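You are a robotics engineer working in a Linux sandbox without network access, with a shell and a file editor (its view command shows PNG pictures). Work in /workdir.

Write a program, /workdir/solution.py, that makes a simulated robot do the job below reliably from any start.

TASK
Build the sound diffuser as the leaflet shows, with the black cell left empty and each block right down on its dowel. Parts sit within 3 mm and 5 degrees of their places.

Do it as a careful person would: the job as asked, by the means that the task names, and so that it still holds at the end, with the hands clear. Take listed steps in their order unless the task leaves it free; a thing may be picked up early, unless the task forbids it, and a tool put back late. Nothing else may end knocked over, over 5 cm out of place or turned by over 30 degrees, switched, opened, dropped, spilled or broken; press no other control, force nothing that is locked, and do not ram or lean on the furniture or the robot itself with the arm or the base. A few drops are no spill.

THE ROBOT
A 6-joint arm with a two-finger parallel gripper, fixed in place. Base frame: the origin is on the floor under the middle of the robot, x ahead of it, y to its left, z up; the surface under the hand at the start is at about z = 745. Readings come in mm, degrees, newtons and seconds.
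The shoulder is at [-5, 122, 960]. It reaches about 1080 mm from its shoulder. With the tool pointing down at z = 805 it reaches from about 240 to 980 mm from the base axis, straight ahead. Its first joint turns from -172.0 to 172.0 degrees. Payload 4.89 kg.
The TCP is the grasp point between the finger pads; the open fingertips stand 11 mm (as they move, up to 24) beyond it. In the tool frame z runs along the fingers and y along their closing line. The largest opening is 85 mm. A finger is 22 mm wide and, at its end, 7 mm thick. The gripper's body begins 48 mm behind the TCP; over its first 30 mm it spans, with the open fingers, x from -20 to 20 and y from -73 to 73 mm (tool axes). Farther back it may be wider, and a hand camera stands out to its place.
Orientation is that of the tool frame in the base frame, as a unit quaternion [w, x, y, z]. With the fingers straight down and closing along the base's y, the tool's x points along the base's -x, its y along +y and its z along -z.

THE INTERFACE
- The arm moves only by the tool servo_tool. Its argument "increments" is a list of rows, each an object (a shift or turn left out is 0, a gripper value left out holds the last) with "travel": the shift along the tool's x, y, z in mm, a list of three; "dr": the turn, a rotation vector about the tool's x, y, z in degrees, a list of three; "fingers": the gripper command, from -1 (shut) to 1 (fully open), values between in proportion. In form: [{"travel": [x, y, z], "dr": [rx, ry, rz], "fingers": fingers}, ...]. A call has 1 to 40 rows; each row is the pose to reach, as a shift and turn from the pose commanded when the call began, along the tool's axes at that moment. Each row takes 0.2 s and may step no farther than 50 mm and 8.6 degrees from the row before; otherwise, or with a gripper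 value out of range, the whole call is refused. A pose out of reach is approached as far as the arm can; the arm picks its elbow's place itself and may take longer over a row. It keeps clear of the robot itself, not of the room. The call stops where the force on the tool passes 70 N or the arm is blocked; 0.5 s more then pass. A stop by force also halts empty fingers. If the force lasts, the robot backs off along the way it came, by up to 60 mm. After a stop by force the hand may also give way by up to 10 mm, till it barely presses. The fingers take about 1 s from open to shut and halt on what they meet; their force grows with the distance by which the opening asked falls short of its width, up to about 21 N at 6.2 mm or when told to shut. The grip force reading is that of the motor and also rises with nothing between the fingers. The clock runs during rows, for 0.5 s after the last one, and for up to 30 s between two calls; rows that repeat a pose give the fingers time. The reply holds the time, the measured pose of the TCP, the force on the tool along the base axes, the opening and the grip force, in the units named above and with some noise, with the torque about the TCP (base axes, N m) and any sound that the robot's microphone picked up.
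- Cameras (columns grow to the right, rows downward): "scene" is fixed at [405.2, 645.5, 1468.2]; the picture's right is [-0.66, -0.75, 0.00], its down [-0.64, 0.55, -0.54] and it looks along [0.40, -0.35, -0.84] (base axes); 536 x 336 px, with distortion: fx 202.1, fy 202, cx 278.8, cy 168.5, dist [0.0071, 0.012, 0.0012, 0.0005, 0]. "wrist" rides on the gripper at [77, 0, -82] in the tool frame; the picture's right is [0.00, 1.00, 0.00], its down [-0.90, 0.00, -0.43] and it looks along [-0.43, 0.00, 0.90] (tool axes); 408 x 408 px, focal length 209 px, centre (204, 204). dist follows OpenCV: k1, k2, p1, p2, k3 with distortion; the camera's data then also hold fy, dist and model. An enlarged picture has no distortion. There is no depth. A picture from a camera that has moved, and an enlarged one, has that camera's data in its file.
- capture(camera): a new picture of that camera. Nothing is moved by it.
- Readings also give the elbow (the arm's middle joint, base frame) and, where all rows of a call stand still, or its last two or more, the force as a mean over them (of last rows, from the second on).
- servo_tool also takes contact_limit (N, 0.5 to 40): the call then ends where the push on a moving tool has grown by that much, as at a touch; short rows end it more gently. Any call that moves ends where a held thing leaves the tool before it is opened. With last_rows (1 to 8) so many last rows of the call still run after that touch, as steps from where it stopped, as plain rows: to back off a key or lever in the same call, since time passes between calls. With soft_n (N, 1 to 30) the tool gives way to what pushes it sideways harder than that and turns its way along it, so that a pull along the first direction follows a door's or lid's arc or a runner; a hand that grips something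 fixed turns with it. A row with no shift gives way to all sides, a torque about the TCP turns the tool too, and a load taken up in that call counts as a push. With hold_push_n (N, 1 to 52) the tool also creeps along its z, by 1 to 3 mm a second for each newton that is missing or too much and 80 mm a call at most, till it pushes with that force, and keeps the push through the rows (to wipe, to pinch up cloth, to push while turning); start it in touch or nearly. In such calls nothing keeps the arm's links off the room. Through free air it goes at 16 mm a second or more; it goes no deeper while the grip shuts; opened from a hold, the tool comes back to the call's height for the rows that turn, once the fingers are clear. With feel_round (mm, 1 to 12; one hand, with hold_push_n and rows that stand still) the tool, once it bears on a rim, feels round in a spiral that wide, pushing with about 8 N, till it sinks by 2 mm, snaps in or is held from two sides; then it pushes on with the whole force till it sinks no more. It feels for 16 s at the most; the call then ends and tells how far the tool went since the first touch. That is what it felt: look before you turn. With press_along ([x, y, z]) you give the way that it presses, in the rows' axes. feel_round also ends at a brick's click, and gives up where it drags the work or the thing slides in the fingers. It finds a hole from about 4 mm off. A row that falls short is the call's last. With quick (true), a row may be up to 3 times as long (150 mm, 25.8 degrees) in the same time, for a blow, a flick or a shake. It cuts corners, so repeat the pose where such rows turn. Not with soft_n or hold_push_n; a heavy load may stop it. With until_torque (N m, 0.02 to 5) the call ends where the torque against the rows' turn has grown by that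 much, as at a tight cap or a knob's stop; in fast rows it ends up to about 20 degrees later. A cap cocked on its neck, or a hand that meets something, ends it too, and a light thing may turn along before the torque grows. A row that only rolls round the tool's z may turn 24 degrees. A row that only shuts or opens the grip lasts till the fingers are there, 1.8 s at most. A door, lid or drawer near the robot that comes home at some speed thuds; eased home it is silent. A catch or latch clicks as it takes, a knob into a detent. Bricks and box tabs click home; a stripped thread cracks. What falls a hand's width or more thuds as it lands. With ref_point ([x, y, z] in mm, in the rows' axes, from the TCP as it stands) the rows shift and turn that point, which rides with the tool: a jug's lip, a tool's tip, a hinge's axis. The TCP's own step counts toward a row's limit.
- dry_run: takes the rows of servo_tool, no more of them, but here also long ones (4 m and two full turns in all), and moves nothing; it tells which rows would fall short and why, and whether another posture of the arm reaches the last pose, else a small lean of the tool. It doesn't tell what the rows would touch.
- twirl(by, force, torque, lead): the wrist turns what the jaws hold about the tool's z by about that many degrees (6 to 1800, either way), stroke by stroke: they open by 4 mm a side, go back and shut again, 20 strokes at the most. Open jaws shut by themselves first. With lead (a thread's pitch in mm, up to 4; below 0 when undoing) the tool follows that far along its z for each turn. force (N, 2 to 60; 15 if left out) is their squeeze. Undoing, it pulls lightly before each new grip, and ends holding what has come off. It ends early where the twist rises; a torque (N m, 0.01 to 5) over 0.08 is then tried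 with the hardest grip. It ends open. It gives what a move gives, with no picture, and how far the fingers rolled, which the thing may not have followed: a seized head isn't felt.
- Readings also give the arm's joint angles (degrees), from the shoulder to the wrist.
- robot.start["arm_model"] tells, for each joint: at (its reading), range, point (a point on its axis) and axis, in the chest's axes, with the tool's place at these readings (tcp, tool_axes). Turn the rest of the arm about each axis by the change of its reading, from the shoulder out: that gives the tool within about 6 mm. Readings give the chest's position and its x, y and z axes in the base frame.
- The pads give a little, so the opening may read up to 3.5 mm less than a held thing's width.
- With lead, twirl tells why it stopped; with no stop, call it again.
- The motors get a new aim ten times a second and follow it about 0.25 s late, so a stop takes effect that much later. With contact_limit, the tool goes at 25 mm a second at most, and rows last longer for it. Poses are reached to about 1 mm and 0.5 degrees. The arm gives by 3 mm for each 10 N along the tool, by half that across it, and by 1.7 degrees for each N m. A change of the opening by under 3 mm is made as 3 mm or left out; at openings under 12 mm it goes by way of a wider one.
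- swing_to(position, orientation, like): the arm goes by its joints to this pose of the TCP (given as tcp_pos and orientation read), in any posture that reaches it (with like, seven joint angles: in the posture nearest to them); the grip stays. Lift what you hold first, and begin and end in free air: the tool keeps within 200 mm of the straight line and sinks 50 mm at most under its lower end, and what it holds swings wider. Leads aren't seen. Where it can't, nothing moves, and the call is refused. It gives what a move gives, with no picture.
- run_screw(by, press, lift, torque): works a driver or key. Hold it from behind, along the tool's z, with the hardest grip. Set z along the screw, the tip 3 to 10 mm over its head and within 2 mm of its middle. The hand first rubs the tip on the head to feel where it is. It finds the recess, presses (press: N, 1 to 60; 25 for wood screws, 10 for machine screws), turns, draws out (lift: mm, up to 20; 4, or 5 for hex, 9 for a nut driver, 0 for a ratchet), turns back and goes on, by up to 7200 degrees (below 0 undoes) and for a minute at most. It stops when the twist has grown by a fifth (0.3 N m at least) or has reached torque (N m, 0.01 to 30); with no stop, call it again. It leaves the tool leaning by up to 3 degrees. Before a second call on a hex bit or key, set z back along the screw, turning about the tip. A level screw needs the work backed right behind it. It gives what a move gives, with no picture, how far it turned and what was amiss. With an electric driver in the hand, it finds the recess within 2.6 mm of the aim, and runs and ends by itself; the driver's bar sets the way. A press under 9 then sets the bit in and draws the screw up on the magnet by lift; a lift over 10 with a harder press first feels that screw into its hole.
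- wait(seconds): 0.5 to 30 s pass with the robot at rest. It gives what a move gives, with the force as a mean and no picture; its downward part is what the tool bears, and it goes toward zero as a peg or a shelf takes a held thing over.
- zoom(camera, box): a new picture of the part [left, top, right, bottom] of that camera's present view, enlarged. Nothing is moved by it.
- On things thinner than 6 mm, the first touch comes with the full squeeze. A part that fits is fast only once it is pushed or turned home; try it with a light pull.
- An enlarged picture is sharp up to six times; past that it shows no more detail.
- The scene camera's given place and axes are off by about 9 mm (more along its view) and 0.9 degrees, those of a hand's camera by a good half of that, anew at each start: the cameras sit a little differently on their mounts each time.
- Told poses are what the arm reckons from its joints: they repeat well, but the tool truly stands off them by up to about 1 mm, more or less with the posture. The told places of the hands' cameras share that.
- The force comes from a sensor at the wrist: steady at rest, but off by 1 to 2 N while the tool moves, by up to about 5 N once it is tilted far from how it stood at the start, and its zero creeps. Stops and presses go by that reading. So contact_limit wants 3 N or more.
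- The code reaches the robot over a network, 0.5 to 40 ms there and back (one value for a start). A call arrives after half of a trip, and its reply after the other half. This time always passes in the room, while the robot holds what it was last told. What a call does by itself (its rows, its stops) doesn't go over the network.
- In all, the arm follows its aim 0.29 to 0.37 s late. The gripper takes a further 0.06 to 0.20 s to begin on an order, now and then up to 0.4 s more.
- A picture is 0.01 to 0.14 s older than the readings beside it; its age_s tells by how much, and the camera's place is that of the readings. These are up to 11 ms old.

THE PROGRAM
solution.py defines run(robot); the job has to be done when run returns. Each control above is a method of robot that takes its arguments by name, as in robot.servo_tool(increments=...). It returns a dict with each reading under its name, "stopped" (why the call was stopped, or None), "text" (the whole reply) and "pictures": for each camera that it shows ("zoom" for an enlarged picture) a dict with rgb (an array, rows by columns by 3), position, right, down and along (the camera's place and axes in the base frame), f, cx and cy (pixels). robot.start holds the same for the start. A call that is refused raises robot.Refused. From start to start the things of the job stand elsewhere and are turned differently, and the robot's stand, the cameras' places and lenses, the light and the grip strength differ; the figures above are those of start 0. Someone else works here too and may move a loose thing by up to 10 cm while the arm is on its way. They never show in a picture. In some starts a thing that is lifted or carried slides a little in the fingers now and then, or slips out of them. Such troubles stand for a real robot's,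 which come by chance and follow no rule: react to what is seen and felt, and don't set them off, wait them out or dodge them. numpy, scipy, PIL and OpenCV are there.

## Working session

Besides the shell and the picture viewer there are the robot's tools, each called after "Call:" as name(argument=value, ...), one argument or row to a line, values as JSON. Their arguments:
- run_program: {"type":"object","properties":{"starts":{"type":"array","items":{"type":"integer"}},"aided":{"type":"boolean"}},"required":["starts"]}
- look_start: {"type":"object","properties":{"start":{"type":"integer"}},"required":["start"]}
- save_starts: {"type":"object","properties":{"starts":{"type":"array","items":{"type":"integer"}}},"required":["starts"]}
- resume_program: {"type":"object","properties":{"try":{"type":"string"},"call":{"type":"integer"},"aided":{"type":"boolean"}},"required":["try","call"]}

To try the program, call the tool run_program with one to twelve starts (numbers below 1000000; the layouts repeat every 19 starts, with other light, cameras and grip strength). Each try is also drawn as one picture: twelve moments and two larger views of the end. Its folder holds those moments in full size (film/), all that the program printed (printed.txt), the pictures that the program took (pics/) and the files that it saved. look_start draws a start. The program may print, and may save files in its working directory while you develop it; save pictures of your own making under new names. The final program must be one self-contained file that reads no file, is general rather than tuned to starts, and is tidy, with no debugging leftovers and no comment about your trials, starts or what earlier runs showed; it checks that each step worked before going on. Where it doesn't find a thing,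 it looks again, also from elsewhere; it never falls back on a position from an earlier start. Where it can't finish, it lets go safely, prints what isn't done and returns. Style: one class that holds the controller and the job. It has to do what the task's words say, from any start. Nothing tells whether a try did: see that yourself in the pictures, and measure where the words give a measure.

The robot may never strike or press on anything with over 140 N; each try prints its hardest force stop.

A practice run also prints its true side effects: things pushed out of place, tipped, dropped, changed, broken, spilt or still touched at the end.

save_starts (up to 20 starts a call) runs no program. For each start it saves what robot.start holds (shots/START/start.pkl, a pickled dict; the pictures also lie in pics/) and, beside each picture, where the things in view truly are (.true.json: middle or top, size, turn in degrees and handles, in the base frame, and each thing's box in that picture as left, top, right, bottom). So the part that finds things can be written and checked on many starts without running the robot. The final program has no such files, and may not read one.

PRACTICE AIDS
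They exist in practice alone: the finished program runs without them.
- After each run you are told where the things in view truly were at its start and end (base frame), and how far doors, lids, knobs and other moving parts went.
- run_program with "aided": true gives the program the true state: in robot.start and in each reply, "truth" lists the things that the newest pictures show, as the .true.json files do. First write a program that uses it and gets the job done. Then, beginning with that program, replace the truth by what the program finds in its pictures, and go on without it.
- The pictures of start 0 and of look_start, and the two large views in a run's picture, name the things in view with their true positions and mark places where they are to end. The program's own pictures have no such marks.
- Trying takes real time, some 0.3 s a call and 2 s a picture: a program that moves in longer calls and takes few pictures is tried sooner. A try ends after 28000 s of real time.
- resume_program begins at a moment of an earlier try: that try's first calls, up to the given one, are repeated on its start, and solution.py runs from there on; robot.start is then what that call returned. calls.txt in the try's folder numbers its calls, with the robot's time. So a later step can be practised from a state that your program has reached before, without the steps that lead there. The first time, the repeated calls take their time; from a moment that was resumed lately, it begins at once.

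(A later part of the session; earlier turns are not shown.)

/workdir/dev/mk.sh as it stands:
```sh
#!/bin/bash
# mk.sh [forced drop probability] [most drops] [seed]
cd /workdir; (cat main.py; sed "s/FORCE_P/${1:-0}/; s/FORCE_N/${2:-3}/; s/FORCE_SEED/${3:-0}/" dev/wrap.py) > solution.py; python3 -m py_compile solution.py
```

```bash
cd /workdir; sed -n 1000,1440p main.py
```

```text
            ways = np.stack([columns, rows, np.ones_like(rows)], 2).reshape(-1, 3) @ to_way
            depth = hits(camera[:3, 3], ways, (frame[None], size[None]), 1.5).reshape(rows.shape)
            cover.colours[part][depth < cover.depth[part] - 5] = False
            cover.colours[part][np.isfinite(depth) & (depth < cover.depth[part] + 5)] |= np.isin(range(4), kinds)
            cover.depth[part] = np.minimum(cover.depth[part], depth)

    @staticmethod
    def lines(view, blur):
        """For each of eight directions, how near each pixel is to an edge that runs that way, up to 255."""
        if not view.lines:
            image, steps, peaks = np.sqrt(view.rgb + 10), [], []
            x, y = np.meshgrid(*[np.arange(-8, 9)] * 2)
            for angle in np.arange(8) * np.pi / 8:
                along, across = x * np.cos(angle) + y * np.sin(angle), y * np.cos(angle) - x * np.sin(angle)
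                kernel = across * np.exp(-along ** 2 / 18 - across ** 2 / 1.6)
                step = np.linalg.norm(cv2.filter2D(image, -1, kernel / kernel[kernel > 0].sum()), axis=2)
                short, long = (np.uint8((abs(along) < 0.6) & (abs(across) < reach)) for reach in (1.5, 4.6))
                peaks.append(step >= cv2.dilate(step, short))
                steps.append(cv2.morphologyEx(step, cv2.MORPH_TOPHAT, long))
            strongest = np.max(steps, axis=0) + 1e-6
            grain = np.median(strongest)
            view.lines[0] = [np.uint8(255 * peak * ramp(step, 1.6 * grain + 0.03, 3.2 * grain + 0.08)
                                      * ramp(step / strongest, 0.55, 0.8)) for peak, step in zip(peaks, steps)]
        if blur not in view.lines:
            view.lines[blur] = np.array([
                cv2.convertScaleAbs(cv2.GaussianBlur(np.float32(image), (0, 0), blur), alpha=2.9 * blur)
                for image in view.lines[0]])
        return view.lines[blur]

    def rate(self, cover, frames, kind, slack):
        """How well a view bears out a block at each of the poses, give or take the slack.

        seen is the share of the block in sight. Of that, colour is the share that has the block's
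        colour and edges the share of its edges that show; spill is where the colour runs on outside.
        """
        view, half = cover.view, half_size(kind)
        camera = self.camera(view)
        axes = camera[:3, :3].T @ frames[:, :3, :3]
        middle = (frames[:, :3, 3] - camera[:3, 3]) @ camera[:3, :3]
        eye = -(middle[:, None] @ axes)[:, 0]
        facing = np.maximum(abs(eye) - half, 0) / np.linalg.norm(eye, axis=1, keepdims=True)
        corner = (axes * (np.sign(eye) * half)[:, None]).transpose(0, 2, 1)
        scale = view.lens[0, 0] / max(40.0, np.median(middle[:, 2]))
        limit = np.array(view.light.shape[::-1]) - 2

        def project(probes):
            points = (middle[:, None] + probes.reshape(-1, 3) @ corner) @ view.lens.T
            depth = np.maximum(points[..., 2], 1)
            return points[..., :2] / depth[..., None], depth

        def probe(pixels, depth):
            held = np.clip(pixels, 1, limit)
            u, v = np.rint(held[..., 0]).astype(int), np.rint(held[..., 1]).astype(int)
            shown = (held[..., 0] == pixels[..., 0]) & (held[..., 1] == pixels[..., 1])
            shown &= depth < cover.depth[v // 2, u // 2] + 6
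            colour = view.colours[kind][v, u]
            fresh = colour * ~cover.colours[v // 2, u // 2, kind]
            return u, v, shown, np.maximum(colour, 0.55 * view.akin[kind][v, u]), fresh

        def shares(weights, shown, *values):
            weights = weights / (weights.sum(1, keepdims=True) + 1e-9) * shown
            seen = weights.sum(1)
            return [seen] + [(weights * value).sum(1) / (seen + 1e-9) for value in values]

        _, _, shown, colour, fresh = probe(*project(FACE_PROBES))
        seen, colour, fresh = shares(np.repeat(facing / half, 9, axis=1), shown, colour, fresh)
        pixels, depth = project(EDGE_PROBES)
        along = np.repeat(pixels[:, 3::4] - pixels[:, ::4], 4, axis=1)
        length = np.hypot(along[..., 0], along[..., 1]) + 1e-9
        faces = np.repeat((facing > 0) @ (EDGE_PROBES[:, 0].T == 1).astype(int), 4, axis=1)
        u, v, shown, _, _ = probe(pixels, depth)
        way = np.rint(np.arctan2(along[..., 1], along[..., 0]) * 8 / np.pi).astype(int) % 8
        lines = self.lines(view, 1.5 ** round(np.log(max(1.0, slack * scale)) / np.log(1.5)))
        traced, edges = shares(length * np.array([0, 1, 0.5])[faces], shown, lines[way, v, u] / 255)
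        normal = along[..., ::-1] * (1, -1) / length[..., None]
        outward = np.sign(np.einsum('npi,npi->np', normal, pixels - pixels.mean(1, keepdims=True)))
        _, _, shown, _, beyond = probe(pixels + normal * outward[..., None] * (3 + (1 + slack) * scale), depth)
        rounded, spill = shares(length * (faces == 1), shown, beyond)
        score = seen * (fresh - 2 * (1 - colour)) - rounded * spill + 2 * traced * (edges - 0.3)
        return SimpleNamespace(score=score, seen=seen, colour=colour, edges=edges, spill=spill)

    def climb(self, covers, frames, kind, spread, keep=1):
        """The best pose near any of the given ones, by ever smaller changes of about the spread."""
        reach, shrink = max(spread[:3]), 1.0
        while True:
            slack = max(0.7, 0.6 * reach * shrink)
            batches = np.array_split(frames.reshape(-1, 4, 4), 1 + frames.size // (16 * 1500))
            scores = np.concatenate([sum(self.rate(cover, batch, kind, slack).score for cover in covers)
                                     for batch in batches])
            if frames.ndim == 4:
                scores = scores.reshape(frames.shape[:2])
                frames, scores = frames[np.arange(len(frames)), scores.argmax(1)], scores.max(1)
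            frames = frames[np.argsort(-scores)[:keep]]
            if reach * shrink < 0.5:
                return frames[0]
            steps = self.dice.normal(size=(len(frames), 12 * np.count_nonzero(spread), 6)) * spread * shrink
            steps[:, 0] = 0
            changes = poses(*np.hsplit(steps.reshape(-1, 6), 2)).reshape(*steps.shape[:2], 4, 4)
            frames, keep, shrink = frames[:, None] @ changes, (keep + 1) // 2, 0.7 * shrink

    def block_outline(self, view, frame, kind, screens):
        """A block's edges in sight: its silhouette and those between two faces."""
        half = half_size(kind) - 0.15
        eye = transform(np.linalg.inv(frame), self.camera(view)[:3, 3])
        axes, edges = np.eye(3), []
        for i, j, k in ((0, 1, 2), (1, 2, 0), (2, 0, 1)):
            for a, b in itertools.product((-1, 1), repeat=2):
                middle = a * half[i] * axes[i] + b * half[j] * axes[j]
                sight = unit(eye - middle)
                facing = (a * sight[i], b * sight[j])
                if facing[0] * facing[1] < 0 or min(facing) > 0.2:
                    edges.append(self.edge(middle, axes[k], a * axes[i] + b * axes[j],
                                           2 * half[k] - 8, int(half[k] / 2)))
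        return self.in_sight(view, frame, edges, screens)

    def locate(self, covers, frames, kind, spread, screens, keep=1):
        """The block that best explains the views, starting from the poses, and how well it does."""
        frame = self.climb(covers, frames, kind, np.where(np.array(spread) > 0.5, spread, 0.0), keep)
        frame, _ = self.fit([cover.view for cover in covers], frame,
                            lambda view, at: self.block_outline(view, at, kind, screens),
                            np.maximum(spread, 1e-3), [(reach, lambda view: view.rgb) for reach in (1.5, 1)])
        ratings = [vars(self.rate(cover, frame[None], kind, 1.0)) for cover in covers]
        seen = np.array([rating['seen'][0] for rating in ratings]) + 1e-9
        match = SimpleNamespace(**{name: float(seen @ [rating[name][0] for rating in ratings] / seen.sum())
                                   for name in ratings[0]})
        match.pose = frame
        match.good = match.colour > 0.8 and match.edges - match.spill / 2 > 0.6 and match.spill < 0.33
        return match

    def spot_standing(self, view, kind):
        """Places on the table where both the foot and the top of a block show its colour."""
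        step, count = 3.0, 400
        corner = self.board[:2, 3] - step * count / 2
        radius = np.hypot(*np.meshgrid(*[np.arange(-12, 13) * step] * 2))
        disc, ring = (np.float32(mask / mask.sum()) for mask in (radius < 20, (radius > 28) & (radius < 36)))
        flats = [self.flatten(view, view.colours[kind], self.table + height, corner, step, count)
                 .astype(np.float32) for height in (0, LENGTHS[kind])]
        filled = np.minimum(*(cv2.filter2D(flat, -1, disc) for flat in flats))
        score = filled - 0.6 * cv2.filter2D(np.minimum(*flats), -1, ring)
        rows, columns = np.nonzero((score >= cv2.dilate(score, np.ones((9, 9)))) & (score > 0.45))
        order = np.argsort(-score[rows, columns])[:20]
        points = np.c_[corner + step * np.c_[columns, rows][order],
                       np.full(len(order), self.table + LENGTHS[kind] / 2)]
        return points[abs(transform(np.linalg.inv(self.board), points)[:, :2]).max(1, initial=0) > RIM_OUTER + 12]

    def blur_of(self, view, frame):
        """The length on the table that a pixel spans at a pose."""
        way = self.camera(view)[:3, 3] - frame[:3, 3]
        return way @ way / max(way[2], 1.0) / view.lens[0, 0]

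    def laid_flat(self, kind, frame):
        """The pose with a face right on the table, if it is nearly so, and which of its axes is upright."""
        upright = abs(frame[2, :3]) > np.cos(np.radians(3))
        if upright.any():
            drop = self.table + half_size(kind) @ upright - frame[2, 3]
            tilt = np.cross(frame[:3, :3] @ (upright * frame[2, :3]), UP)
            if abs(drop) < 2.5:
                return nudged(frame, np.r_[UP * drop, np.degrees(tilt)]), upright
        return frame, None

    def forget(self, block):
        self.loose = [other for other in self.loose if other is not block]

    def see_blocks(self, view):
        """Brings the list of loose blocks up to date with what the view shows."""
        eye = self.camera(view)[:2, 3]
        for block in sorted(self.loose, key=lambda block: np.linalg.norm(block.pose[:2, 3] - eye)):
            self.review(view, block)
        cover = self.cover(view)
        guesses = [(point, kind) for kind in range(len(LENGTHS)) for point in self.spot_standing(view, kind)]
        for point, kind in sorted(guesses, key=lambda guess: np.linalg.norm(guess[0][:2] - eye)):
            frames, known = pose(point) @ YAWS, self.obstacles()
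            first = self.rate(cover, frames, kind, 3.0)
            if self.blur_of(view, frames[0]) > MOST_BLUR or first.seen.max() < 0.5 or first.score.max() < 0.1:
                continue
            match = self.locate([cover], frames, kind, (4, 4, 0, 0, 0, 7), known, 4)
            box = block_box(kind, match.pose)
            if match.good and match.seen > 0.6 and gap(box, known) > -7:
                doubt = self.blur_of(view, match.pose) / match.seen ** 2 / match.edges ** 4
                self.loose.append(loose_block(kind, match.pose, doubt, view.told))
                self.find_hole([view], self.loose[-1])
                self.paint(cover, box, [kind])
        view.lines.clear()

    def review(self, view, block):
        """Measures a known block anew, or forgets it if the view shows that it isn't there."""
        cover = self.cover(view, [block])
        blur = self.blur_of(view, block.pose)
        if blur > MOST_BLUR or self.rate(cover, block.pose[None], block.kind, 2.0).seen[0] < 0.45:
            return
        frame, upright = self.laid_flat(block.kind, block.pose)
        frames, spread = frame[None], (0.5, 0.5, 0.5, 1, 1, 1)
        if upright is not None:
            frames = frame @ poses(np.zeros((9, 3)), np.arange(-40, 41, 10)[:, None] * upright)
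            spread = np.r_[4 * ~upright, 7 * upright]
        match = self.locate([cover], frames, block.kind, spread, self.obstacles([block]), 4)
        if match.colour * match.edges > 0.45 and match.spill < 0.4 and match.seen > 0.3:
            doubt = blur / match.seen ** 2 / match.edges ** 4
            if doubt < 1.3 * block.doubt or np.linalg.norm((match.pose - block.pose)[:3, 3]) > 3 + doubt:
                block.pose, block.doubt, block.seen_from = match.pose, doubt, view.told
                self.find_hole([view], block)
        elif match.seen > 0.6 and (match.colour < 0.5 or blur / match.seen ** 4 < block.doubt):
            self.forget(block)

    def find_hole(self, views, block):
        """Turns a block's pose end for end if its hole is at the other end. Tells whether the views tell."""
        x, y = np.meshgrid(*[np.arange(-16.0, 17)] * 2)
        radius = np.hypot(x, y)
        screens, votes = self.obstacles([block]), 0.0
        for view, end in itertools.product(views, (-1, 1)):
            face = transform(block.pose, np.stack([x, y, np.full_like(x, end * LENGTHS[block.kind] / 2)], 2))
            way = self.camera(view)[:3, 3] - face[16, 16]
            sharpness = end * way @ block.pose[:3, 2] * view.lens[0, 0] / (way @ way)
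            if sharpness < 0.3 or not self.visible(view, face[6::10, 6::10].reshape(-1, 3), screens).all():
                continue
            light = sample(view.light, self.project(view, face)[0])
            spots = (cv2.GaussianBlur(light, (0, 0), 1.2) - cv2.GaussianBlur(light, (0, 0), 3.0)) ** 2
            middle, ring = np.sqrt([spots[radius < 5.5].mean(), spots[abs(radius - 10.5) < 1.5].mean()])
            if middle > 0.02 + 1.8 * ring:
                votes += 2 * end * sharpness
            elif sharpness > 0.6 and middle < 0.04:
                votes -= end * sharpness
        if votes > 0:
            block.pose = block.pose @ pose(turn=(180, 0, 0))
        return votes != 0

    def inspect_end(self, block):
        """Looks as squarely as it can at an end of a fallen block, to tell which end has the hole."""
        screens, options = self.obstacles([block]), []
        for end, aside, lean, height in itertools.product((-1, 1), (0, -40, 40), (35, 18, 0), (140, 200)):
            normal = end * block.pose[:3, 2]
            face = block.pose[:3, 3] + normal * LENGTHS[block.kind] / 2
            goal = self.vantage(face, height, bearing(-normal) + aside - bearing(face - self.arm.base), lean)
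            if goal is None:
                continue
            eye = (goal @ self.mount)[:3, 3]
            facing, afar = unit(eye - face) @ normal, np.linalg.norm((eye - self.board[:3, 3])[:2])
            if facing > 0.3 and afar < 480 and hits(eye, (face - eye)[None], screens, 10.0)[0] > 1:
                options.append((facing - afar / 1500, face, goal))
        for _, face, goal in sorted(options, key=lambda option: -option[0])[:12]:
            if self.travel(goal, WIDE) and self.find_hole([self.look(face, 80)], block):
                return

    def likely_places(self, covers, kind, around):
        """Points in the air where every view shows a kind's colour, and how likely a block is at each."""
        level = np.arange(-240, 241, 8.0)
        points = np.stack(np.meshgrid(around[0] + level, around[1] + level,
                                      self.table + np.arange(18, 135, 9.0)), 3).reshape(-1, 3)
        least, lump, count = np.ones(len(points)), np.zeros(len(points)), np.zeros(len(points))
        for cover in covers:
            view = cover.view
            pixels, depth = self.project(view, points)
            colour = cv2.resize(np.float32(view.colours[kind]), cover.depth.shape[::-1], interpolation=cv2.INTER_AREA)
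            fresh = colour * ~cover.colours[..., kind]
            scale = view.lens[0, 0] / np.median(depth) / 2
            inner, outer = ((int(size * scale) | 1,) * 2 for size in (16, 130))
            held = np.clip(pixels // 2, 0, np.array(colour.shape[::-1]) - 1)
            u, v = held.astype(int).T
            shown = (held == pixels // 2).all(1) & (depth < cover.depth[v, u] + 15)
            least = np.where(shown, np.minimum(least, cv2.blur(colour, inner)[v, u]), least)
            lump += shown * (cv2.blur(fresh, inner) - 1.5 * cv2.blur(fresh, outer))[v, u]
            count += shown
        keep = (count >= 2) & (least > 0.6)
        points, weights = points[keep], np.maximum(lump / len(covers), 0)[keep] ** 3
        weights += 0.01 * (abs(transform(np.linalg.inv(self.board), points)[:, :2]).max(1, initial=0) < RIM_OUTER)
        for frame, size in zip(*joined([self.solid_boxes(), self.loose_boxes()])):
            weights[(abs(transform(np.linalg.inv(frame), points)) < size[:3] + 11).all(1)] = 0
        return points, weights

    def find_fallen(self, views, kind, around):
        """Looks in the views for an unknown block of a kind, however it lies. Returns its pose, or None."""
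        covers = [self.cover(view) for view in views]
        points, weights = self.likely_places(covers, kind, around)
        known, solid = self.obstacles(), joined([self.solid_boxes(), self.loose_boxes()])
        level = poses(np.zeros((3, 3)), 90 * np.eye(3))
        count, best = 4000, None
        for attempt in range(9 if weights.sum() > 0.05 else 0):
            frames = poses(np.zeros((3 * count, 3)), self.dice.uniform(0, 180, (3 * count, 1)) * UP)
            frames[:count] = frames[:count] @ level[self.dice.integers(3, size=count)]
            frames[count:, :3, :3] = Rotation.from_quat(self.dice.normal(size=(2 * count, 4))).as_matrix()
            frames[:, :3, 3] = (self.dice.choice(points, len(frames), p=weights / weights.sum())
                                + self.dice.uniform(-4, 4, (len(frames), 3)))
            if best is not None:
                frames[:3] = best.pose @ level
            match = self.locate(covers, frames, kind, (5, 5, 5, 10, 10, 10), known, 64)
            box = block_box(kind, match.pose)
            support = min(gap(box, solid), lowest(box) - self.table)
            if match.good and match.seen > 0.3 and match.edges > 0.68 and -5 < support < 19:
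                best = match if best is None or match.score > best.score else best
            else:
                weights[np.linalg.norm(points - match.pose[:3, 3], axis=1) < 25] *= 0.4
            if best is not None and attempt >= 2:
                return best.pose
        return None

    def missing(self):
        """The kinds of the blocks that the map calls for and that are neither set nor known."""
        wanted = Counter(self.pattern.values()) - Counter(self.placed.values())
        return sorted((wanted - Counter(block.kind for block in self.loose)).elements())

    def beside_board(self, x, y):
        """A point on the table, so far to the board's right and toward the leaflet."""
        return self.board[:3, 3] + self.leaflet[:3, :3] @ (x, y, 0)

    def survey(self):
        """Looks over the table round the board until no block is missing."""
        places = [(-230, 0, 340, 0), (0, -120, 340, 0), (230, 0, 340, 0), (330, -170, 330, 0),
                  (-330, -170, 330, 0), (-200, 100, 350, 50), (200, 100, 350, -50), (0, -260, 330, 0),
                  (-450, 30, 370, 0), (450, 30, 370, 0), (0, 60, 300, 90)]
        views = []
        for x, y, height, turn in places:
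            if (len(views) < 3 or self.missing()) and self.visit(self.beside_board(x, y), height, turn):
                views.append(self.look())
                self.see_blocks(views[-1])
                self.note_spots(views[-1])
        self.measure_card(views)
        for view in views:
            if self.missing():
                self.see_blocks(view)

    def note_spots(self, view):
        """Notes places near the board where the view shows bare table."""
        patch = np.array([(x, y, 0) for x in range(-45, 46, 15) for y in range(-45, 46, 15)])
        screens = self.obstacles()
        for x, y in itertools.product(range(-360, 361, 40), repeat=2):
            spot = transform(self.board, (x, y, 0))
            if any(np.linalg.norm(spot - known) < 20 for known in self.spots):
                continue
            pixels = self.project(view, spot + patch)[0]
            if (sample(view.neutral, pixels).min() > 0.5 and np.ptp(sample(view.light, pixels)) < 0.45
                    and self.visible(view, spot + patch, screens).all()):
                self.spots.append(spot)

    # ---------------------------------------------------------------- when something has changed

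    def look_round(self, point, height):
        """Looks at a place from several sides and takes note of all that is there."""
        point = np.r_[point[:2], self.table + 20]
        views = self.views_of(point, 240, [(-110, -15, height), (-20, 25, height - 30),
                                           (20, -10, height), (110, -15, height)])
        near_board = np.linalg.norm(point - self.board[:3, 3]) < 260
        if len(views) < 2 or (near_board and not self.check_board(views, 3.0) and not self.regain_board()):
            return
        for view in views:
            self.see_blocks(view)
        self.find_missing(views, point)
        if near_board and not self.missing():
            for cell in list(self.placed):
                self.check_set(views, cell)
        for view in views:
            self.note_spots(view)

    def find_missing(self, views, point):
        """Finds what it can of the missing blocks. One that is right down in an open cell counts as set."""
        for kind in self.missing():
            frame = self.find_fallen(views, kind, point)
            if frame is None:
                continue
            block = loose_block(kind, frame, 0.5)
            self.loose.append(block)
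            if not self.find_hole(views, block):
                self.inspect_end(block)
            for cell in self.open_cells(kind):
                if is_at(block.pose, self.seat(cell, kind)):
                    self.forget(block)
                    self.placed[cell] = kind

    def check_set(self, views, cell):
        """No longer counts a block as set if it has spun on its dowel or is gone."""
        kind = self.placed[cell]
        seat = self.seat(cell, kind)
        spun = block_box(kind, seat @ pose(turn=(0, 0, 12)))
        free = gap(spun, joined([self.placed_boxes(cell), self.rim_boxes()])) >= 0
        frames, spin = (seat @ YAWS, 7) if free else (seat[None], 0.5)
        match = self.locate([self.cover(view, but_cell=cell) for view in views], frames, kind,
                            (1, 1, 0.5, 0, 0, spin), self.solid_boxes(cell), 4)
        if free and match.good and not is_at(match.pose, seat):
            del self.placed[cell]
            self.loose.append(loose_block(kind, match.pose, 0.5))
        elif match.seen > 0.35 and match.colour * match.edges < 0.35:
            del self.placed[cell]
            self.amiss = seat[:3, 3]

    def search(self):
        """Looks where something went amiss, and farther afield while a block is missing."""
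        near, self.amiss = self.amiss, None
        self.back_off()
        self.look_round(near, 240)
        places = [self.beside_board(x, y) for x in (-380, -190, 0, 190, 380) for y in (-210, 0)]
        for place in [near] + sorted(places, key=lambda place: np.linalg.norm(place - near)):
            if self.missing():
                self.look_round(place, 320)

    # ---------------------------------------------------------------- planning grips

    def room_beside(self, cell, kind, placed):
        """How deep the fingers can reach beside a block in the cell, for each of the two closing lines."""
        depths = []
        for way in ((1, 0), (0, 1)):
            tops = []
            for side in (-1, 1):
                other = (cell[0] + side * way[0], cell[1] + side * way[1])
                tops.append(PLATE_TOP + LENGTHS[placed[other]] if other in placed else RIM_TOP)
            depths.append(PLATE_TOP + LENGTHS[kind] - max(tops))
        return depths

    def open_cells(self, kind):
        return [cell for cell, wanted in self.pattern.items() if wanted == kind and cell not in self.placed]

    def next_cell(self):
        """An open cell of the earliest step, chosen so that the step's other cells keep room for the fingers."""
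        def merit(order):
            placed, best, free = dict(self.placed), [], 0
            for cell in order:
                depths = self.room_beside(cell, kind, placed)
                best.append(min(max(depths), 35))
                free += min(depths) > 10
                placed[cell] = kind
            return min(best), sum(best), free

        for kind in range(len(LENGTHS)):
            if self.open_cells(kind):
                return max(itertools.islice(itertools.permutations(self.open_cells(kind)), 5040), key=merit)[0]
        return None

    def entry_height(self, cell):
        """How far above its seat a block clears the dowel and the blocks round the cell."""
        near = [LENGTHS[kind] for other, kind in self.placed.items()
                if abs(np.subtract(other, cell)).max() <= 1]
        return max(near + [DOWEL_TOP - PLATE_TOP])

    def set_downs(self, load, target, above, least_room):
        """The target in those of its quarter turns in which the hand can set the load there, the best first."""
        obstacles, options = self.obstacles(), []
        now = self.posture(self.aim, 0)
        for frame in target @ QUARTERS:
            tool = frame @ np.linalg.inv(load.grip)
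            path = [shifted(tool, UP * rise) for rise in (0, above / 2, above)]
            room = min(self.clearance(path, RELEASE, obstacles), self.clearance(path[:1], WIDTH, obstacles))
            if room >= least_room:
                spin = abs(self.posture(tool).heading - now.heading) if now else 0
```

```bash
cd /workdir; sed -n 1440,1900p main.py; for r in 315006 420420 777001 900017; do awk '{print $4}' runs/025_start$r/calls.txt | cut -c1 | tr -d '\n'; echo; done; dev/mk.sh
```

```text
                spin = abs(self.posture(tool).heading - now.heading) if now else 0
                options.append((spin - 40 * min(room, 6), frame))
        return [frame for _, frame in sorted(options, key=lambda option: option[0])]

    def seatings(self, load, cell, least_room=1.8):
        return self.set_downs(load, self.seat(cell, load.kind), self.entry_height(cell) + HOVER, least_room)

    def parkings(self, load, lying, most_spots=None):
        """Poses on free spots of the table in which the load can be left, standing or lying."""
        scored = []
        for spot in self.spots:
            apart = np.array([np.linalg.norm(spot[:2] - block.pose[:2, 3]) for block in self.loose])
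            near = apart.min(initial=125)
            edge = abs(transform(np.linalg.inv(self.board), spot)[:2]).max() - RIM_OUTER
            card = transform(np.linalg.inv(self.leaflet), spot)[1]
            reach = np.linalg.norm((spot - self.arm.base)[:2])
            if near > 80 and edge > 55 and card < -90 and 420 < reach < 900:
                afar = max(0, np.linalg.norm(spot - self.board[:3, 3]) - 280)
                way = np.linalg.norm((spot - self.tool[:3, 3])[:2])
                intrusion = np.max([block.berth for block in self.loose] - apart, initial=0)
                scored.append((way + 4 * afar + 6 * intrusion - 8 * near - 4 * min(edge, 110), spot))
        rest = pose(UP * WIDTH / 2, (0, -90, 0)) if lying else pose(UP * LENGTHS[load.kind] / 2)
        for _, spot in sorted(scored, key=lambda item: item[0])[:most_spots]:
            for turn in (0, 70, -70, 180) if lying else (0, 45):
                target = pose(spot, (0, 0, bearing(spot - self.arm.base) + turn)) @ rest
                yield from self.set_downs(load, target, 70, 3.0)[:1]

    def suits(self, load, purpose):
        """Whether a grip will do for a purpose: a cell to fill, or to leave the block standing or lying."""
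        if purpose in (STAND, LIE):
            return next(self.parkings(load, purpose == LIE, 16), None) is not None
        return bool(self.seatings(load, purpose))

    def has_failed(self, tool):
        return any(np.linalg.norm((tool - failed)[:3, 3]) < 15 and np.linalg.norm(difference(tool, failed)) < 15
                   for failed in self.failures)

    def plan_grasp(self, blocks, purpose, without=()):
        """The best way to take one of the blocks with a grip that suits the purpose."""
        now, options = self.posture(self.aim, 0), []
        most_lean = MOST_TILT if purpose in (STAND, LIE) else 30
        for block in blocks:
            obstacles = self.obstacles([block, *without])
            for load, frame in itertools.product(grips(block.kind), block.pose @ QUARTERS):
                tool = frame @ load.tool
                later = abs(abs(load.lean) - 90 * (purpose == LIE))
                joints = self.posture(tool) if later <= most_lean else None
                if joints is None or self.has_failed(tool):
                    continue
                tilt = np.degrees(np.arccos(min(1.0, -tool[2, 2])))
                cost = 1.5 * np.hypot(tilt, later) - 0.6 * load.hold + 3.5 * max(0, 22 - load.hold)
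                cost += 0.2 * np.linalg.norm((tool - frame)[:2, 3]) + max(0, abs(joints.roll) - 120) / 10
                cost += abs(joints.heading - now.heading) / 25 if now else 0
                options.append(SimpleNamespace(block=block, load=load, tool=tool, purpose=purpose,
                                               obstacles=obstacles, cost=cost))
        best, suited = None, {}
        for grasp in sorted(options, key=lambda option: option.cost):
            if best and best.cost <= grasp.cost:
                break
            if suited.get(id(grasp.load), True) and self.plan_approach(grasp):
                if id(grasp.load) not in suited:
                    suited[id(grasp.load)] = self.suits(grasp.load, purpose)
                if suited[id(grasp.load)] and (best is None or grasp.cost < best.cost):
                    best = grasp
        return best

    def plan_approach(self, grasp):
        """Adds the way in, the opening and the way up to a grasp. Tells whether there is room for them."""
        tool, obstacles = grasp.tool, grasp.obstacles
        if self.clearance([tool], WIDTH, obstacles) < 1.5:
            return False
        box = block_box(grasp.block.kind, grasp.block.pose)
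        back = next(by for by in range(40, 200, 5)
                    if gap(finger_boxes(tool @ pose((0, 0, -by)), 0), box, 30) > 24)
        path = [tool @ pose((0, 0, -back * share)) for share in np.linspace(0, 1, 5)]
        for opening, wanted in ((WIDE, 4), (53.0, 4), (47.0, 1.5)):
            room = self.clearance(path, opening, obstacles)
            if room >= wanted:
                grasp.opening, grasp.above, grasp.lift = opening, path[-1], self.plan_lift(grasp)
                grasp.cost += 0.6 * (WIDE - opening) + 3 * max(0, 6 - room)
                return grasp.lift is not None
        return False

    def plan_lift(self, grasp):
        """Poses that take a gripped block up clear of the others, straight or toward the robot."""
        tool, load, obstacles = grasp.tool, grasp.load, grasp.obstacles
        rise = max(20, self.table + CEILING - lowest(block_box(load.kind, tool @ load.grip)))
        first = shifted(tool, UP * 8)
        touching = min(1.0, self.clearance([tool], WIDTH, obstacles, load)) - 0.3
        for top in (self.within_reach(shifted(tool, UP * rise)), first @ pose((0, 0, -rise / max(0.5, -tool[2, 2])))):
            if top is not None:
                path = [first] + self.leg(first, top, 25, False)
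                if (self.clearance(path, WIDTH, obstacles, None, 12.0) > 1.0
                        and self.clearance(path, WIDTH, obstacles, load, 12.0) > touching):
                    return first, top
        return None

    def plan_parking(self, blocks, without=()):
        return self.plan_grasp(blocks, STAND, without) or self.plan_grasp(blocks, LIE, without)

    def plan_clearing(self, block, plan):
        """A way to take away a neighbour that stands in the way of a plan for the block."""
        def distance(other):
            return np.linalg.norm((other.pose - block.pose)[:2, 3])

        near = sorted((other for other in self.loose if other is not block and distance(other) < BERTH), key=distance)
        if not near or not plan([block], near):
            return None
        for other in near[::-1]:
            fewer = [kept for kept in near if kept is not other]
            if fewer and plan([block], fewer):
                near = fewer
        block.berth = BERTH + 30
        return first_of(self.plan_parking([other]) for other in near)

    def pinches(self, block, obstacles):
        """Tool poses, each with an opening, that get the fingers round a block or its near edge, the best first."""
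        box, middle = block_box(block.kind, block.pose), block.pose[:3, 3]
        square = bearing(block.pose[:3, abs(block.pose[2, :3]).argmin()])
        ways = itertools.product(range(-40, 41, 10), (0, 8, 14, 20), (14, 7, 0), (0, 15, 30, 40, 50))
        ways = sorted(ways, key=lambda way: np.abs(way) @ (1, 1.5, -1, 0.3))
        for (askew, short, below, lean), quarter in itertools.product(ways, range(0, 360, 90)):
            pad = pose(np.r_[middle[:2], 2 * middle[2] - lowest(box) - below], (0, 0, square + quarter + askew))
            tool = pad @ tool_pose((-short, 0, 0), 0, lean) @ pose((0, 0, 10 - fingertip(WIDTH)))
            if (pad[:3, 0] @ unit(middle - self.arm.base) < -0.1 or self.has_failed(tool)
                    or hold_on(block.kind, np.linalg.inv(block.pose) @ tool) < 5
                    or self.clearance([tool], WIDTH, obstacles) < 1.5):
                continue
            path = [tool @ pose((0, 0, -back)) for back in range(0, 61, 15)]
            for opening in (47.0, 53.0, WIDE, 72.0, OPEN):
                if gap(joined(finger_boxes(frame, opening) for frame in path), box) > 3:
                    if self.clearance(path, opening, obstacles) > 2:
                        yield SimpleNamespace(purpose=DRAG, block=block, tool=tool, above=path[-1], opening=opening)
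                    break

    def drag_way(self, block, without):
        """A pinch, with the way along which it draws a block over the table to where it has a proper grip."""
        box, obstacles = block_box(block.kind, block.pose), self.obstacles([block, *without])
        pinches = list(itertools.islice(self.pinches(block, obstacles), 40))
        table = cv2.convexHull(np.float32([point[:2] for point in self.spots + [block.pose[:3, 3]]]))
        touching, shares = min(3.0, gap(box, obstacles)) - 0.5, np.linspace(0.1, 1, 7)
        inward = bearing(self.arm.base - block.pose[:3, 3])
        for length, turn in itertools.product((60, 110, 170), sorted(range(-180, 180, 15), key=abs)):
            way = transform(pose(turn=(0, 0, inward + turn)), (length, 0, 0))
            moved = loose_block(block.kind, shifted(block.pose, way))
            swept = joined(block_box(block.kind, shifted(block.pose, way * share)) for share in shares)
            if cv2.pointPolygonTest(table, moved.pose[:2, 3].tolist(), False) < 0 or gap(swept, obstacles) < touching:
                continue
            drag = first_of(pinch for pinch in pinches if self.clearance(
                [shifted(pinch.tool, way * share) for share in shares], pinch.opening, obstacles) > 2)
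            if drag and self.plan_parking([moved], [block, *without]):
                drag.way = way
                return drag
        return None

    def plan_drag(self, blocks, without=()):
        return first_of(self.drag_way(block, without) for block in blocks
                        if lowest(block_box(block.kind, block.pose)) < self.table + 10)

    def plan_move(self, blocks):
        """A way to lift or else drag one of the blocks to a free spot, or to make room for that."""
        return first_of(plan(blocks) or first_of(self.plan_clearing(block, plan) for block in blocks)
                        for plan in (self.plan_parking, self.plan_drag))

    def plan_step(self, cell):
        """The next step toward filling the cell: first what lies on the board or too near, then its block."""
        kind = self.pattern[cell]
        over_board = boxes(self.board, (-RIM_INNER, RIM_INNER, -RIM_INNER, RIM_INNER, 0, 300))
        blocks = [block for block in self.loose if gap(block_box(block.kind, block.pose), over_board) < 3]
        if blocks:
            return self.plan_move(blocks)
        if not any(self.suits(load, cell) for load in grips(kind) if load.lean == 0):
            seat = self.seat(cell, kind)
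            blocks = [block for block in self.loose if np.linalg.norm((block.pose - seat)[:2, 3]) < 120]
        wanted = [block for block in self.loose if block.kind == kind]
        return self.plan_grasp(wanted, cell) or self.plan_move(blocks or wanted)

    # ---------------------------------------------------------------- handling a block

    def approach(self, grasp):
        """Goes to the block, looking at it on the way and from close by. Returns the grasp as it is now."""
        block, close = grasp.block, None
        middle = block.pose[:3, 3]
        if self.visit(middle, 170, self.posture(grasp.tool).heading - bearing(middle - self.arm.base)):
            view = self.look()
            self.see_blocks(view)
            self.note_spots(view)
        for _ in range(4):
            blocks = [other for other in self.loose if other is block]
            grasp = self.plan_drag(blocks) if grasp.purpose == DRAG else self.plan_grasp(blocks, grasp.purpose)
            if grasp is None:
                break
            if close and np.linalg.norm(difference(grasp.above, self.aim) * (1, 1, 0.3, 1, 1, 1)) < 12:
                return grasp
            if grasp.opening < self.opening - 3:
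                self.set_fingers(grasp.opening)
            if self.travel(grasp.above):
                block.doubt, close = np.inf, self.look()
                self.see_blocks(close)
            if close is None or block.seen_from is not close.told:
                self.failures.append(grasp.tool)
                self.forget(block)
        if self.missing():
            self.amiss = middle
        return None

    def close_on(self, grasp):
        """Goes in to the block and shuts the fingers. Tells whether the way in was free."""
        if abs(self.opening - grasp.opening) > 3:
            self.set_fingers(grasp.opening)
        path = self.leg(self.aim, grasp.above, 5, False) + self.leg(grasp.above, grasp.tool, 5, False)
        free = self.servo(path, touch=6.0)
        if free:
            self.set_fingers(0)
        return free

    def abandon(self, grasp):
        """Opens the fingers round a block that wasn't lifted; it has to be looked for anew."""
        self.set_fingers(grasp.opening)
        self.failures.append(grasp.tool)
        self.forget(grasp.block)
        self.amiss = self.tool[:3, 3]

    def pick(self, grasp):
        """Takes the block and lifts it. Tells whether it is held."""
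        if not (self.close_on(grasp) and self.gripping()):
            self.abandon(grasp)
            self.line(grasp.above)
            return False
        self.forget(grasp.block)
        self.held = self.gripped(grasp)
        self.servo(self.leg(self.aim, grasp.lift[0], 5, False) + self.leg(*grasp.lift, 26))
        return self.still_held()

    def drag(self, pinch):
        """Pinches a block and draws it along the table, as far as it goes easily."""
        if self.close_on(pinch) and self.opening > 20:
            self.line(shifted(self.aim, pinch.way + 2 * UP), 5, touch=10.0)
        self.abandon(pinch)

    def gripping(self):
        return abs(self.opening - WIDTH) < 4

    def gripped(self, grasp):
        """The load as it sits in the hand: the pads have squared it up and centred it."""
        expected = grasp.load.grip
        error = difference(np.linalg.inv(self.tool) @ grasp.tool @ expected, expected)
        return SimpleNamespace(kind=grasp.load.kind, grip=nudged(expected, error * (1, 0, 1, 0, 1, 0)),
                               origin=grasp.tool @ expected)

    def still_held(self):
        if self.held and not self.gripping():
            self.held, self.amiss = None, self.tool[:3, 3]
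        return self.held is not None

    def check_grip(self, least_change=0.0):
        """Looks at how the block sits in the fingers now. Tells whether that has changed."""
        load = self.held
        view = self.look((self.tool @ load.grip + self.tool)[:3, 3] / 2, 66)
        view.fingers = joined([])
        slides = np.array([(x, 0, z, 0, turn, 0) for x in range(-8, 9) for z in range(-3, 23)
                           for turn in np.arange(-12, 13, 1.5)])
        same, slid = (self.locate([self.cover(view)], view.tool @ poses(*np.hsplit(moves, 2)) @ load.grip, load.kind,
                                  (1.5, 0.3, 1.5, 0.2, 1.5, 0.2), joined([]), 8)
                      for moves in (np.zeros((1, 6)), slides))
        match = slid if slid.edges > same.edges + 0.1 and slid.score > same.score else same
        grip = np.linalg.inv(view.tool) @ match.pose
        changed = match.edges > 0.4 and np.linalg.norm(difference(grip, load.grip)) > least_change
        if changed:
            load.grip = grip
        return changed

    def hold_over(self, target, rise):
        """Carries the held block to a pose above the target. Tells whether it is there."""
        arrived = self.travel(shifted(target, UP * rise) @ np.linalg.inv(self.held.grip))
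        if not (self.still_held() and arrived):
            return False
        self.check_grip()
        return True

    def lower(self, target, clear, asides):
        """Lowers the held block until it rests on the target, trying it a little aside where it catches."""
        load = self.held

        def height():
            return (self.tool @ load.grip - target)[2, 3]

        start = clear
        for _ in range(len(asides) + 2):
            top, bottom = (shifted(target, (*asides[0], rise)) @ np.linalg.inv(load.grip) for rise in (start, -4))
            touched = not self.servo(self.leg(self.aim, top, 5, False)
                                     + self.leg(top, bottom, max(2.5, start / 28), False), touch=5.0)
            if not self.still_held():
                return False
            slid = not (touched and height() < 2) and self.check_grip(2.0)
            if touched and height() < 2:
                return True
            start, asides = (clear, asides) if slid else (height() + 3, asides[1:])
            if not len(asides):
                break
            self.line(shifted(self.aim, UP * (start - height())))
        self.line(shifted(self.aim, UP * max(10, clear + HOVER - height())))
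        return False

    def let_go(self):
        self.held = None
        self.set_fingers(RELEASE)
        self.rise_by(70)

    def back_off(self):
        """Raises the hand above all blocks."""
        rise = self.table + CEILING + 10 - lowest(hand_boxes(self.aim, self.opening))
        if rise > 0:
            self.rise_by(rise)

    def insert(self, cell):
        """Sets the held block down on the cell's dowel, and checks that it sits there."""
        load, entry = self.held, self.entry_height(cell)
        seatings = self.seatings(load, cell, 0.6)
        if not seatings or not self.hold_over(seatings[0], entry + HOVER):
            return
        on_board = np.linalg.inv(self.board) @ seatings[0]
        if not self.check_board([self.look()], 0.5):
            self.amiss = self.board[:3, 3]
            return
        seat = self.board @ on_board
        if self.clearance([seat @ np.linalg.inv(load.grip)], WIDTH, self.obstacles(), None, 10.0) < 0:
            return
        if self.lower(seat, entry + 6, 0.8 * np.array(ASIDES)):
            self.let_go()
            if self.is_seated(cell):
                self.placed[cell] = load.kind
                return
        self.amiss = seat[:3, 3]

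    def is_seated(self, cell):
        kind = self.pattern[cell]
        seat = self.seat(cell, kind)
        match = self.locate([self.cover(self.look())], seat[None], kind, (1, 1, 1, 0, 0, 2), self.obstacles())
        return match.colour > 0.7 and match.edges > 0.4 and is_at(match.pose, seat)

    def park(self, purpose):
        """Leaves the held block on a free spot of the table, or failing that where it was taken."""
        load = self.held
        targets = [] if purpose == LIE else list(itertools.islice(self.parkings(load, False), 0, 6, 2))
        if not targets:
            lying = list(itertools.islice(self.parkings(load, True), 16))
            handy = (target for target in lying if self.plan_grasp([loose_block(load.kind, target)], STAND))
            targets = list(itertools.islice(handy, 2)) + lying[:2]
        for target in targets + [load.origin]:
            if self.held and self.hold_over(target, HOVER + 5) and self.lower(target, 10, [(0, 0)]):
                self.loose.append(loose_block(load.kind, target))
                self.let_go()

    def move_block(self, grasp):
        """Takes a block to its cell, or to a free spot if that is the purpose or it doesn't go in."""
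        grasp = self.approach(grasp)
        if grasp and grasp.purpose == DRAG:
            self.drag(grasp)
        elif grasp and self.pick(grasp):
            if grasp.purpose in CELLS:
                self.insert(grasp.purpose)
            if self.held:
                self.park(grasp.purpose)

    def give_up(self):
        """Puts down whatever is in the hand and takes the hand away."""
        if self.still_held():
            self.line(shifted(self.aim, UP * (self.table - self.aim[2, 3])), 5, touch=5.0)
            self.let_go()
        self.back_off()

    # ---------------------------------------------------------------- the job

    def prepare(self):
        """Finds the board, the map and the blocks. Returns what went wrong, or None."""
        if not self.find_board():
            return 'the board was not found'
        reading = self.find_leaflet()
        if reading is None:
            return "the leaflet's map could not be read"
        if not self.calibrate():
            return 'the board could not be measured'
        self.leaflet, miss = self.leaflet_pose(reading)
        if miss > 5:
            return 'the leaflet could not be measured'
        self.survey()
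        return None

    def build(self):
        """Does the job. Returns what isn't done, or None."""
        fault = self.prepare()
        if fault:
            return fault
        setbacks = most_placed = 0
        while setbacks < 12:
            if self.amiss is not None:
                self.search()
            cell = self.next_cell()
            if cell is None:
                self.look_round(self.board[:3, 3], 280)
                if self.next_cell() is None:
                    return None
            elif (plan := self.plan_step(cell)) is None:
                self.amiss, self.failures = self.seat(cell, 0)[:3, 3], []
                setbacks += 3
            else:
                self.move_block(plan)
            if self.held:
                break
            setbacks = 0 if len(self.placed) > most_placed else setbacks + 1
            most_placed = max(most_placed, len(self.placed))
        unset = [f'{len(self.open_cells(kind))} {name}' for kind, name in enumerate(NAMES) if self.open_cells(kind)]
        return 'blocks still to be set: ' + ', '.join(unset)

    def work(self):
        """Builds the diffuser, or stops safely, and says which."""
        try:
            undone = self.build()
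        except (self.robot.Refused, ValueError, cv2.error) as error:
            undone = f'stopped with {len(self.placed)} blocks set ({error})'
        print(f'Not done: {undone}.' if undone else 'The diffuser is built.')
        if undone:
            self.give_up()


def run(robot):
    DiffuserBuilder(robot).work()
scscsczszszszszszszszszscscscscscscscscscscscscscsssszcssscsszszszszszszszszszszszszszszszszszszszszszszszszszszszszszszszszszszszszszszszszszszszszszszszszszszszszszszszszszszszszszszszszszszszszszszszszszszszszszszszszszszszszszszszsz
scsczszszszszszszszszscscscscscscscscsssszcssscscscsssssszszszszscscsssszcssscscscsssszcssscscscsssszssssscscsssszcssscscscsssszcszsszsszsszsssscscscsssszcssscscscsssszcszsszsssscscscsssszcszsszsssscscscsssszcssscscscssssszszszszscscsssszszszszscscsssszszszszscscsssszcssscscscsssszcssscscsscsssszsssscscsssszsssscscsssszcszsssscscscsssszcssscscscsssszcssscscscsssszcssscszszszsz
scscsczszszszszszszszszscscscscscscsssszcssscscscsssszcssscscscsssszcszsszsssscscscsssszcssscscscscscsssszcssscscscsssszcssscscscsssszcssscscscsssszszszszszsscsscsssszsssscsscssssszsssscscsssszcszsszsssscscscsssszcssscscscsssszcssscscscsssszcssscscscssssszszszszszszszszszszszszszszszszszszszszscscsszszszszscscsssszsssscscsssszsssscscsssszcssscscscsssszcssscscscsssszcssscscscsssszcszsszsszsszsssscszszszsz
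scsczszszszszszszszszscscscscscsssszcssscscscsssszcszsssscscscsssszcssscscscsssszcssscscscsssszcssscscscsssszcssscscscsssszcssscscscsssszcssscscscsssszszszszsszscscsssszcssscscscsssszszszszscscsssszszszszszscscsszszszszscscscsssszsssscscsssszcssscscscssssszsssscscsssszsssscscsssszcssscscscsssszsssscscsssszsssscscsssszcssscscscsssszcssscscscsssszcssscscscsssszcssscszszszsz
```

Call:
run_program(
  starts=[315006,420420,777001,900017],
  aided=true,
)

```text
start 315006: the program ran to its end; ended at 648 s after 238 calls; force stops 0; side effects: none; picture: runs/026_start315006/film.png
truly, at the start (base frame, mm): diffuser board middle [758.0, -118.0, 759.0], turned -166.0 degrees; short diffuser block middle [860.0, -274.0, 760.0], turned 66.0 degrees; short diffuser block middle [845.0, 61.0, 760.0], turned 102.0 degrees; medium diffuser block middle [703.0, -279.0, 771.0], turned 75.0 degrees; short diffuser block middle [717.0, 56.0, 760.0], turned 90.0 degrees; long diffuser block middle [635.0, -271.0, 782.0], turned 91.0 degrees; short diffuser block middle [634.0, 54.0, 760.0], turned 91.0 degrees; long diffuser block middle [848.0, -353.0, 782.0], turned 119.0 degrees; medium diffuser block middle [1005.0, 85.0, 771.0], turned 6.0 degrees; medium diffuser block middle [771.0, -313.0, 771.0], turned 91.0 degrees; longest diffuser block middle [755.0, 120.0, 793.0], turned 72.0 degrees; medium diffuser block middle [700.0, -376.0, 771.0], turned 90.0 degrees; longest diffuser block middle [666.0, 151.0, 793.0], turned -55.0 degrees; long diffuser block middle [891.0, -441.0, 782.0], turned 120.0 degrees; long diffuser block middle [738.0, 205.0, 782.0], turned -138.0 degrees; longest diffuser block middle [596.0, -375.0, 793.0], turned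 -78.0 degrees
truly, at the end (base frame, mm): diffuser board middle [758.0, -118.0, 759.0], turned -166.0 degrees; short diffuser block middle [860.0, -274.0, 760.0], turned 66.0 degrees; short diffuser block middle [845.0, 61.0, 760.0], turned 102.0 degrees; medium diffuser block middle [703.0, -279.0, 771.0], turned 75.0 degrees; short diffuser block middle [717.0, 56.0, 760.0], turned 90.0 degrees; long diffuser block middle [635.0, -271.0, 782.0], turned 91.0 degrees; short diffuser block middle [753.0, -183.0, 775.0], turned 104.0 degrees; long diffuser block middle [848.0, -353.0, 782.0], turned 119.0 degrees; medium diffuser block middle [1005.0, 85.0, 771.0], turned 6.0 degrees; medium diffuser block middle [771.0, -313.0, 771.0], turned 91.0 degrees; longest diffuser block middle [755.0, 120.0, 793.0], turned 72.0 degrees; medium diffuser block middle [700.0, -376.0, 771.0], turned 90.0 degrees; longest diffuser block middle [666.0, 151.0, 793.0], turned -55.0 degrees; long diffuser block middle [891.0, -441.0, 782.0], turned 120.0 degrees; long diffuser block middle [738.0, 205.0, 782.0], turned -138.0 degrees; longest diffuser block middle [596.0, -375.0, 793.0], turned -78.0 degrees
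Not done: blocks still to be set: 3 short, 4 medium, 4 long, 3 longest.

start 420420: the program ran to its end; ended at 235 s after 111 calls; force stops 0; side effects: none; picture: runs/026_start420420/film.png
truly, at the start (base frame, mm): diffuser board middle [758.0, 303.0, 759.0], turned -91.0 degrees; short diffuser block middle [595.0, 418.0, 760.0], turned -29.0 degrees; short diffuser block middle [574.0, 209.0, 760.0], turned -119.0 degrees; medium diffuser block middle [729.0, 452.0, 771.0], turned -47.0 degrees; short diffuser block middle [704.0, 151.0, 760.0], turned -69.0 degrees; long diffuser block middle [804.0, 439.0, 782.0], turned -105.0 degrees; short diffuser block middle [810.0, 166.0, 760.0], turned 97.0 degrees; long diffuser block middle [644.0, 497.0, 782.0], turned -93.0 degrees; medium diffuser block middle [486.0, 125.0, 771.0], turned 47.0 degrees; medium diffuser block middle [723.0, 548.0, 771.0], turned -86.0 degrees; longest diffuser block middle [699.0, 50.0, 793.0], turned -97.0 degrees; medium diffuser block middle [791.0, 528.0, 771.0], turned 91.0 degrees; longest diffuser block middle [781.0, 98.0, 793.0], turned -95.0 degrees; long diffuser block middle [645.0, 588.0, 782.0], turned -142.0 degrees; long diffuser block middle [519.0, 25.0, 782.0], turned -179.0 degrees; longest diffuser block middle [783.0, 609.0, 793.0], turned -101.0 degrees
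truly, at the end (base frame, mm): diffuser board middle [758.0, 303.0, 759.0], turned -91.0 degrees; short diffuser block middle [595.0, 418.0, 760.0], turned -29.0 degrees; short diffuser block middle [618.0, 134.0, 760.0], turned -117.0 degrees; medium diffuser block middle [729.0, 452.0, 771.0], turned -47.0 degrees; short diffuser block middle [697.0, 324.0, 775.0], turned -91.0 degrees; long diffuser block middle [804.0, 439.0, 782.0], turned -105.0 degrees; short diffuser block middle [723.0, 280.0, 784.0], turned 103.0 degrees; long diffuser block middle [644.0, 497.0, 782.0], turned -93.0 degrees; medium diffuser block middle [486.0, 125.0, 771.0], turned 47.0 degrees; medium diffuser block middle [723.0, 548.0, 771.0], turned -86.0 degrees; longest diffuser block middle [699.0, 50.0, 793.0], turned -97.0 degrees; medium diffuser block middle [791.0, 528.0, 771.0], turned 91.0 degrees; longest diffuser block middle [781.0, 98.0, 793.0], turned -95.0 degrees; long diffuser block middle [645.0, 588.0, 782.0], turned -142.0 degrees; long diffuser block middle [519.0, 25.0, 782.0], turned -179.0 degrees; longest diffuser block middle [783.0, 609.0, 793.0], turned -101.0 degrees
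Not done: blocks still to be set: 3 short, 4 medium, 4 long, 3 longest.

start 777001: the program ran to its end; ended at 529 s after 282 calls; force stops 0; side effects: none; picture: runs/026_start777001/film.png
truly, at the start (base frame, mm): diffuser board middle [260.0, 629.0, 759.0], turned 176.0 degrees; short diffuser block middle [410.0, 732.0, 760.0], turned 42.0 degrees; short diffuser block middle [215.0, 862.0, 760.0], turned 179.0 degrees; medium diffuser block middle [417.0, 657.0, 771.0], turned -178.0 degrees; short diffuser block middle [119.0, 737.0, 760.0], turned -93.0 degrees; long diffuser block middle [405.0, 573.0, 782.0], turned -26.0 degrees; short diffuser block middle [103.0, 596.0, 760.0], turned 151.0 degrees; long diffuser block middle [447.0, 839.0, 782.0], turned 157.0 degrees; medium diffuser block middle [138.0, 857.0, 771.0], turned -170.0 degrees; medium diffuser block middle [495.0, 757.0, 771.0], turned -147.0 degrees; longest diffuser block middle [17.0, 690.0, 793.0], turned -163.0 degrees; medium diffuser block middle [497.0, 566.0, 771.0], turned -139.0 degrees; longest diffuser block middle [28.0, 617.0, 793.0], turned -64.0 degrees; long diffuser block middle [610.0, 778.0, 782.0], turned 156.0 degrees; long diffuser block middle [1.0, 851.0, 782.0], turned 8.0 degrees; longest diffuser block middle [585.0, 684.0, 793.0], turned 61.0 degrees
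truly, at the end (base frame, mm): diffuser board middle [261.0, 629.0, 759.0], turned 176.0 degrees; short diffuser block middle [236.0, 570.0, 775.0], turned 86.0 degrees; short diffuser block middle [286.0, 689.0, 775.0], turned 86.0 degrees; medium diffuser block middle [195.0, 573.0, 786.0], turned -94.0 degrees; short diffuser block middle [318.0, 563.0, 775.0], turned -94.0 degrees; long diffuser block middle [324.0, 645.0, 797.0], turned -4.0 degrees; short diffuser block middle [283.0, 648.0, 775.0], turned 176.0 degrees; long diffuser block middle [204.0, 696.0, 797.0], turned 86.0 degrees; medium diffuser block middle [245.0, 692.0, 786.0], turned -94.0 degrees; medium diffuser block middle [198.0, 613.0, 786.0], turned 176.0 degrees; longest diffuser block middle [242.0, 652.0, 808.0], turned 176.0 degrees; medium diffuser block middle [239.0, 611.0, 786.0], turned -94.0 degrees; longest diffuser block middle [280.0, 608.0, 808.0], turned -4.0 degrees; long diffuser block middle [201.0, 655.0, 797.0], turned -4.0 degrees; long diffuser block middle [277.0, 567.0, 797.0], turned -4.0 degrees; longest diffuser block middle [321.0, 605.0, 808.0], turned -4.0 degrees
The diffuser is built.

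start 900017: the program ran to its end; ended at 627 s after 306 calls; force stops 0; side effects: none; picture: runs/026_start900017/film.png
truly, at the start (base frame, mm): diffuser board middle [554.0, -456.0, 759.0], turned -66.0 degrees; short diffuser block middle [477.0, -267.0, 760.0], turned -173.0 degrees; short diffuser block middle [386.0, -535.0, 760.0], turned -146.0 degrees; medium diffuser block middle [661.0, -337.0, 771.0], turned -131.0 degrees; short diffuser block middle [431.0, -582.0, 760.0], turned -119.0 degrees; long diffuser block middle [716.0, -383.0, 782.0], turned -142.0 degrees; short diffuser block middle [505.0, -648.0, 760.0], turned -142.0 degrees; long diffuser block middle [576.0, -220.0, 782.0], turned -100.0 degrees; medium diffuser block middle [310.0, -436.0, 771.0], turned -83.0 degrees; medium diffuser block middle [686.0, -243.0, 771.0], turned -162.0 degrees; longest diffuser block middle [379.0, -653.0, 793.0], turned -156.0 degrees; medium diffuser block middle [751.0, -296.0, 771.0], turned -115.0 degrees; longest diffuser block middle [453.0, -688.0, 793.0], turned 112.0 degrees; long diffuser block middle [627.0, -141.0, 782.0], turned -107.0 degrees; long diffuser block middle [244.0, -660.0, 782.0], turned 167.0 degrees; longest diffuser block middle [843.0, -236.0, 793.0], turned -109.0 degrees
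truly, at the end (base frame, mm): diffuser board middle [554.0, -456.0, 759.0], turned -66.0 degrees; short diffuser block middle [618.0, -450.0, 775.0], turned -155.0 degrees; short diffuser block middle [489.0, -463.0, 775.0], turned -65.0 degrees; medium diffuser block middle [598.0, -504.0, 786.0], turned -155.0 degrees; short diffuser block middle [584.0, -375.0, 775.0], turned -155.0 degrees; long diffuser block middle [523.0, -537.0, 797.0], turned 115.0 degrees; short diffuser block middle [526.0, -446.0, 775.0], turned -155.0 degrees; long diffuser block middle [561.0, -520.0, 797.0], turned -155.0 degrees; medium diffuser block middle [635.0, -486.0, 786.0], turned -155.0 degrees; medium diffuser block middle [506.0, -500.0, 786.0], turned 115.0 degrees; longest diffuser block middle [543.0, -483.0, 808.0], turned -156.0 degrees; medium diffuser block middle [581.0, -466.0, 786.0], turned -155.0 degrees; longest diffuser block middle [564.0, -429.0, 808.0], turned 25.0 degrees; long diffuser block middle [601.0, -412.0, 797.0], turned -65.0 degrees; long diffuser block middle [510.0, -408.0, 797.0], turned -156.0 degrees; longest diffuser block middle [547.0, -391.0, 808.0], turned -66.0 degrees
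The diffuser is built.
```

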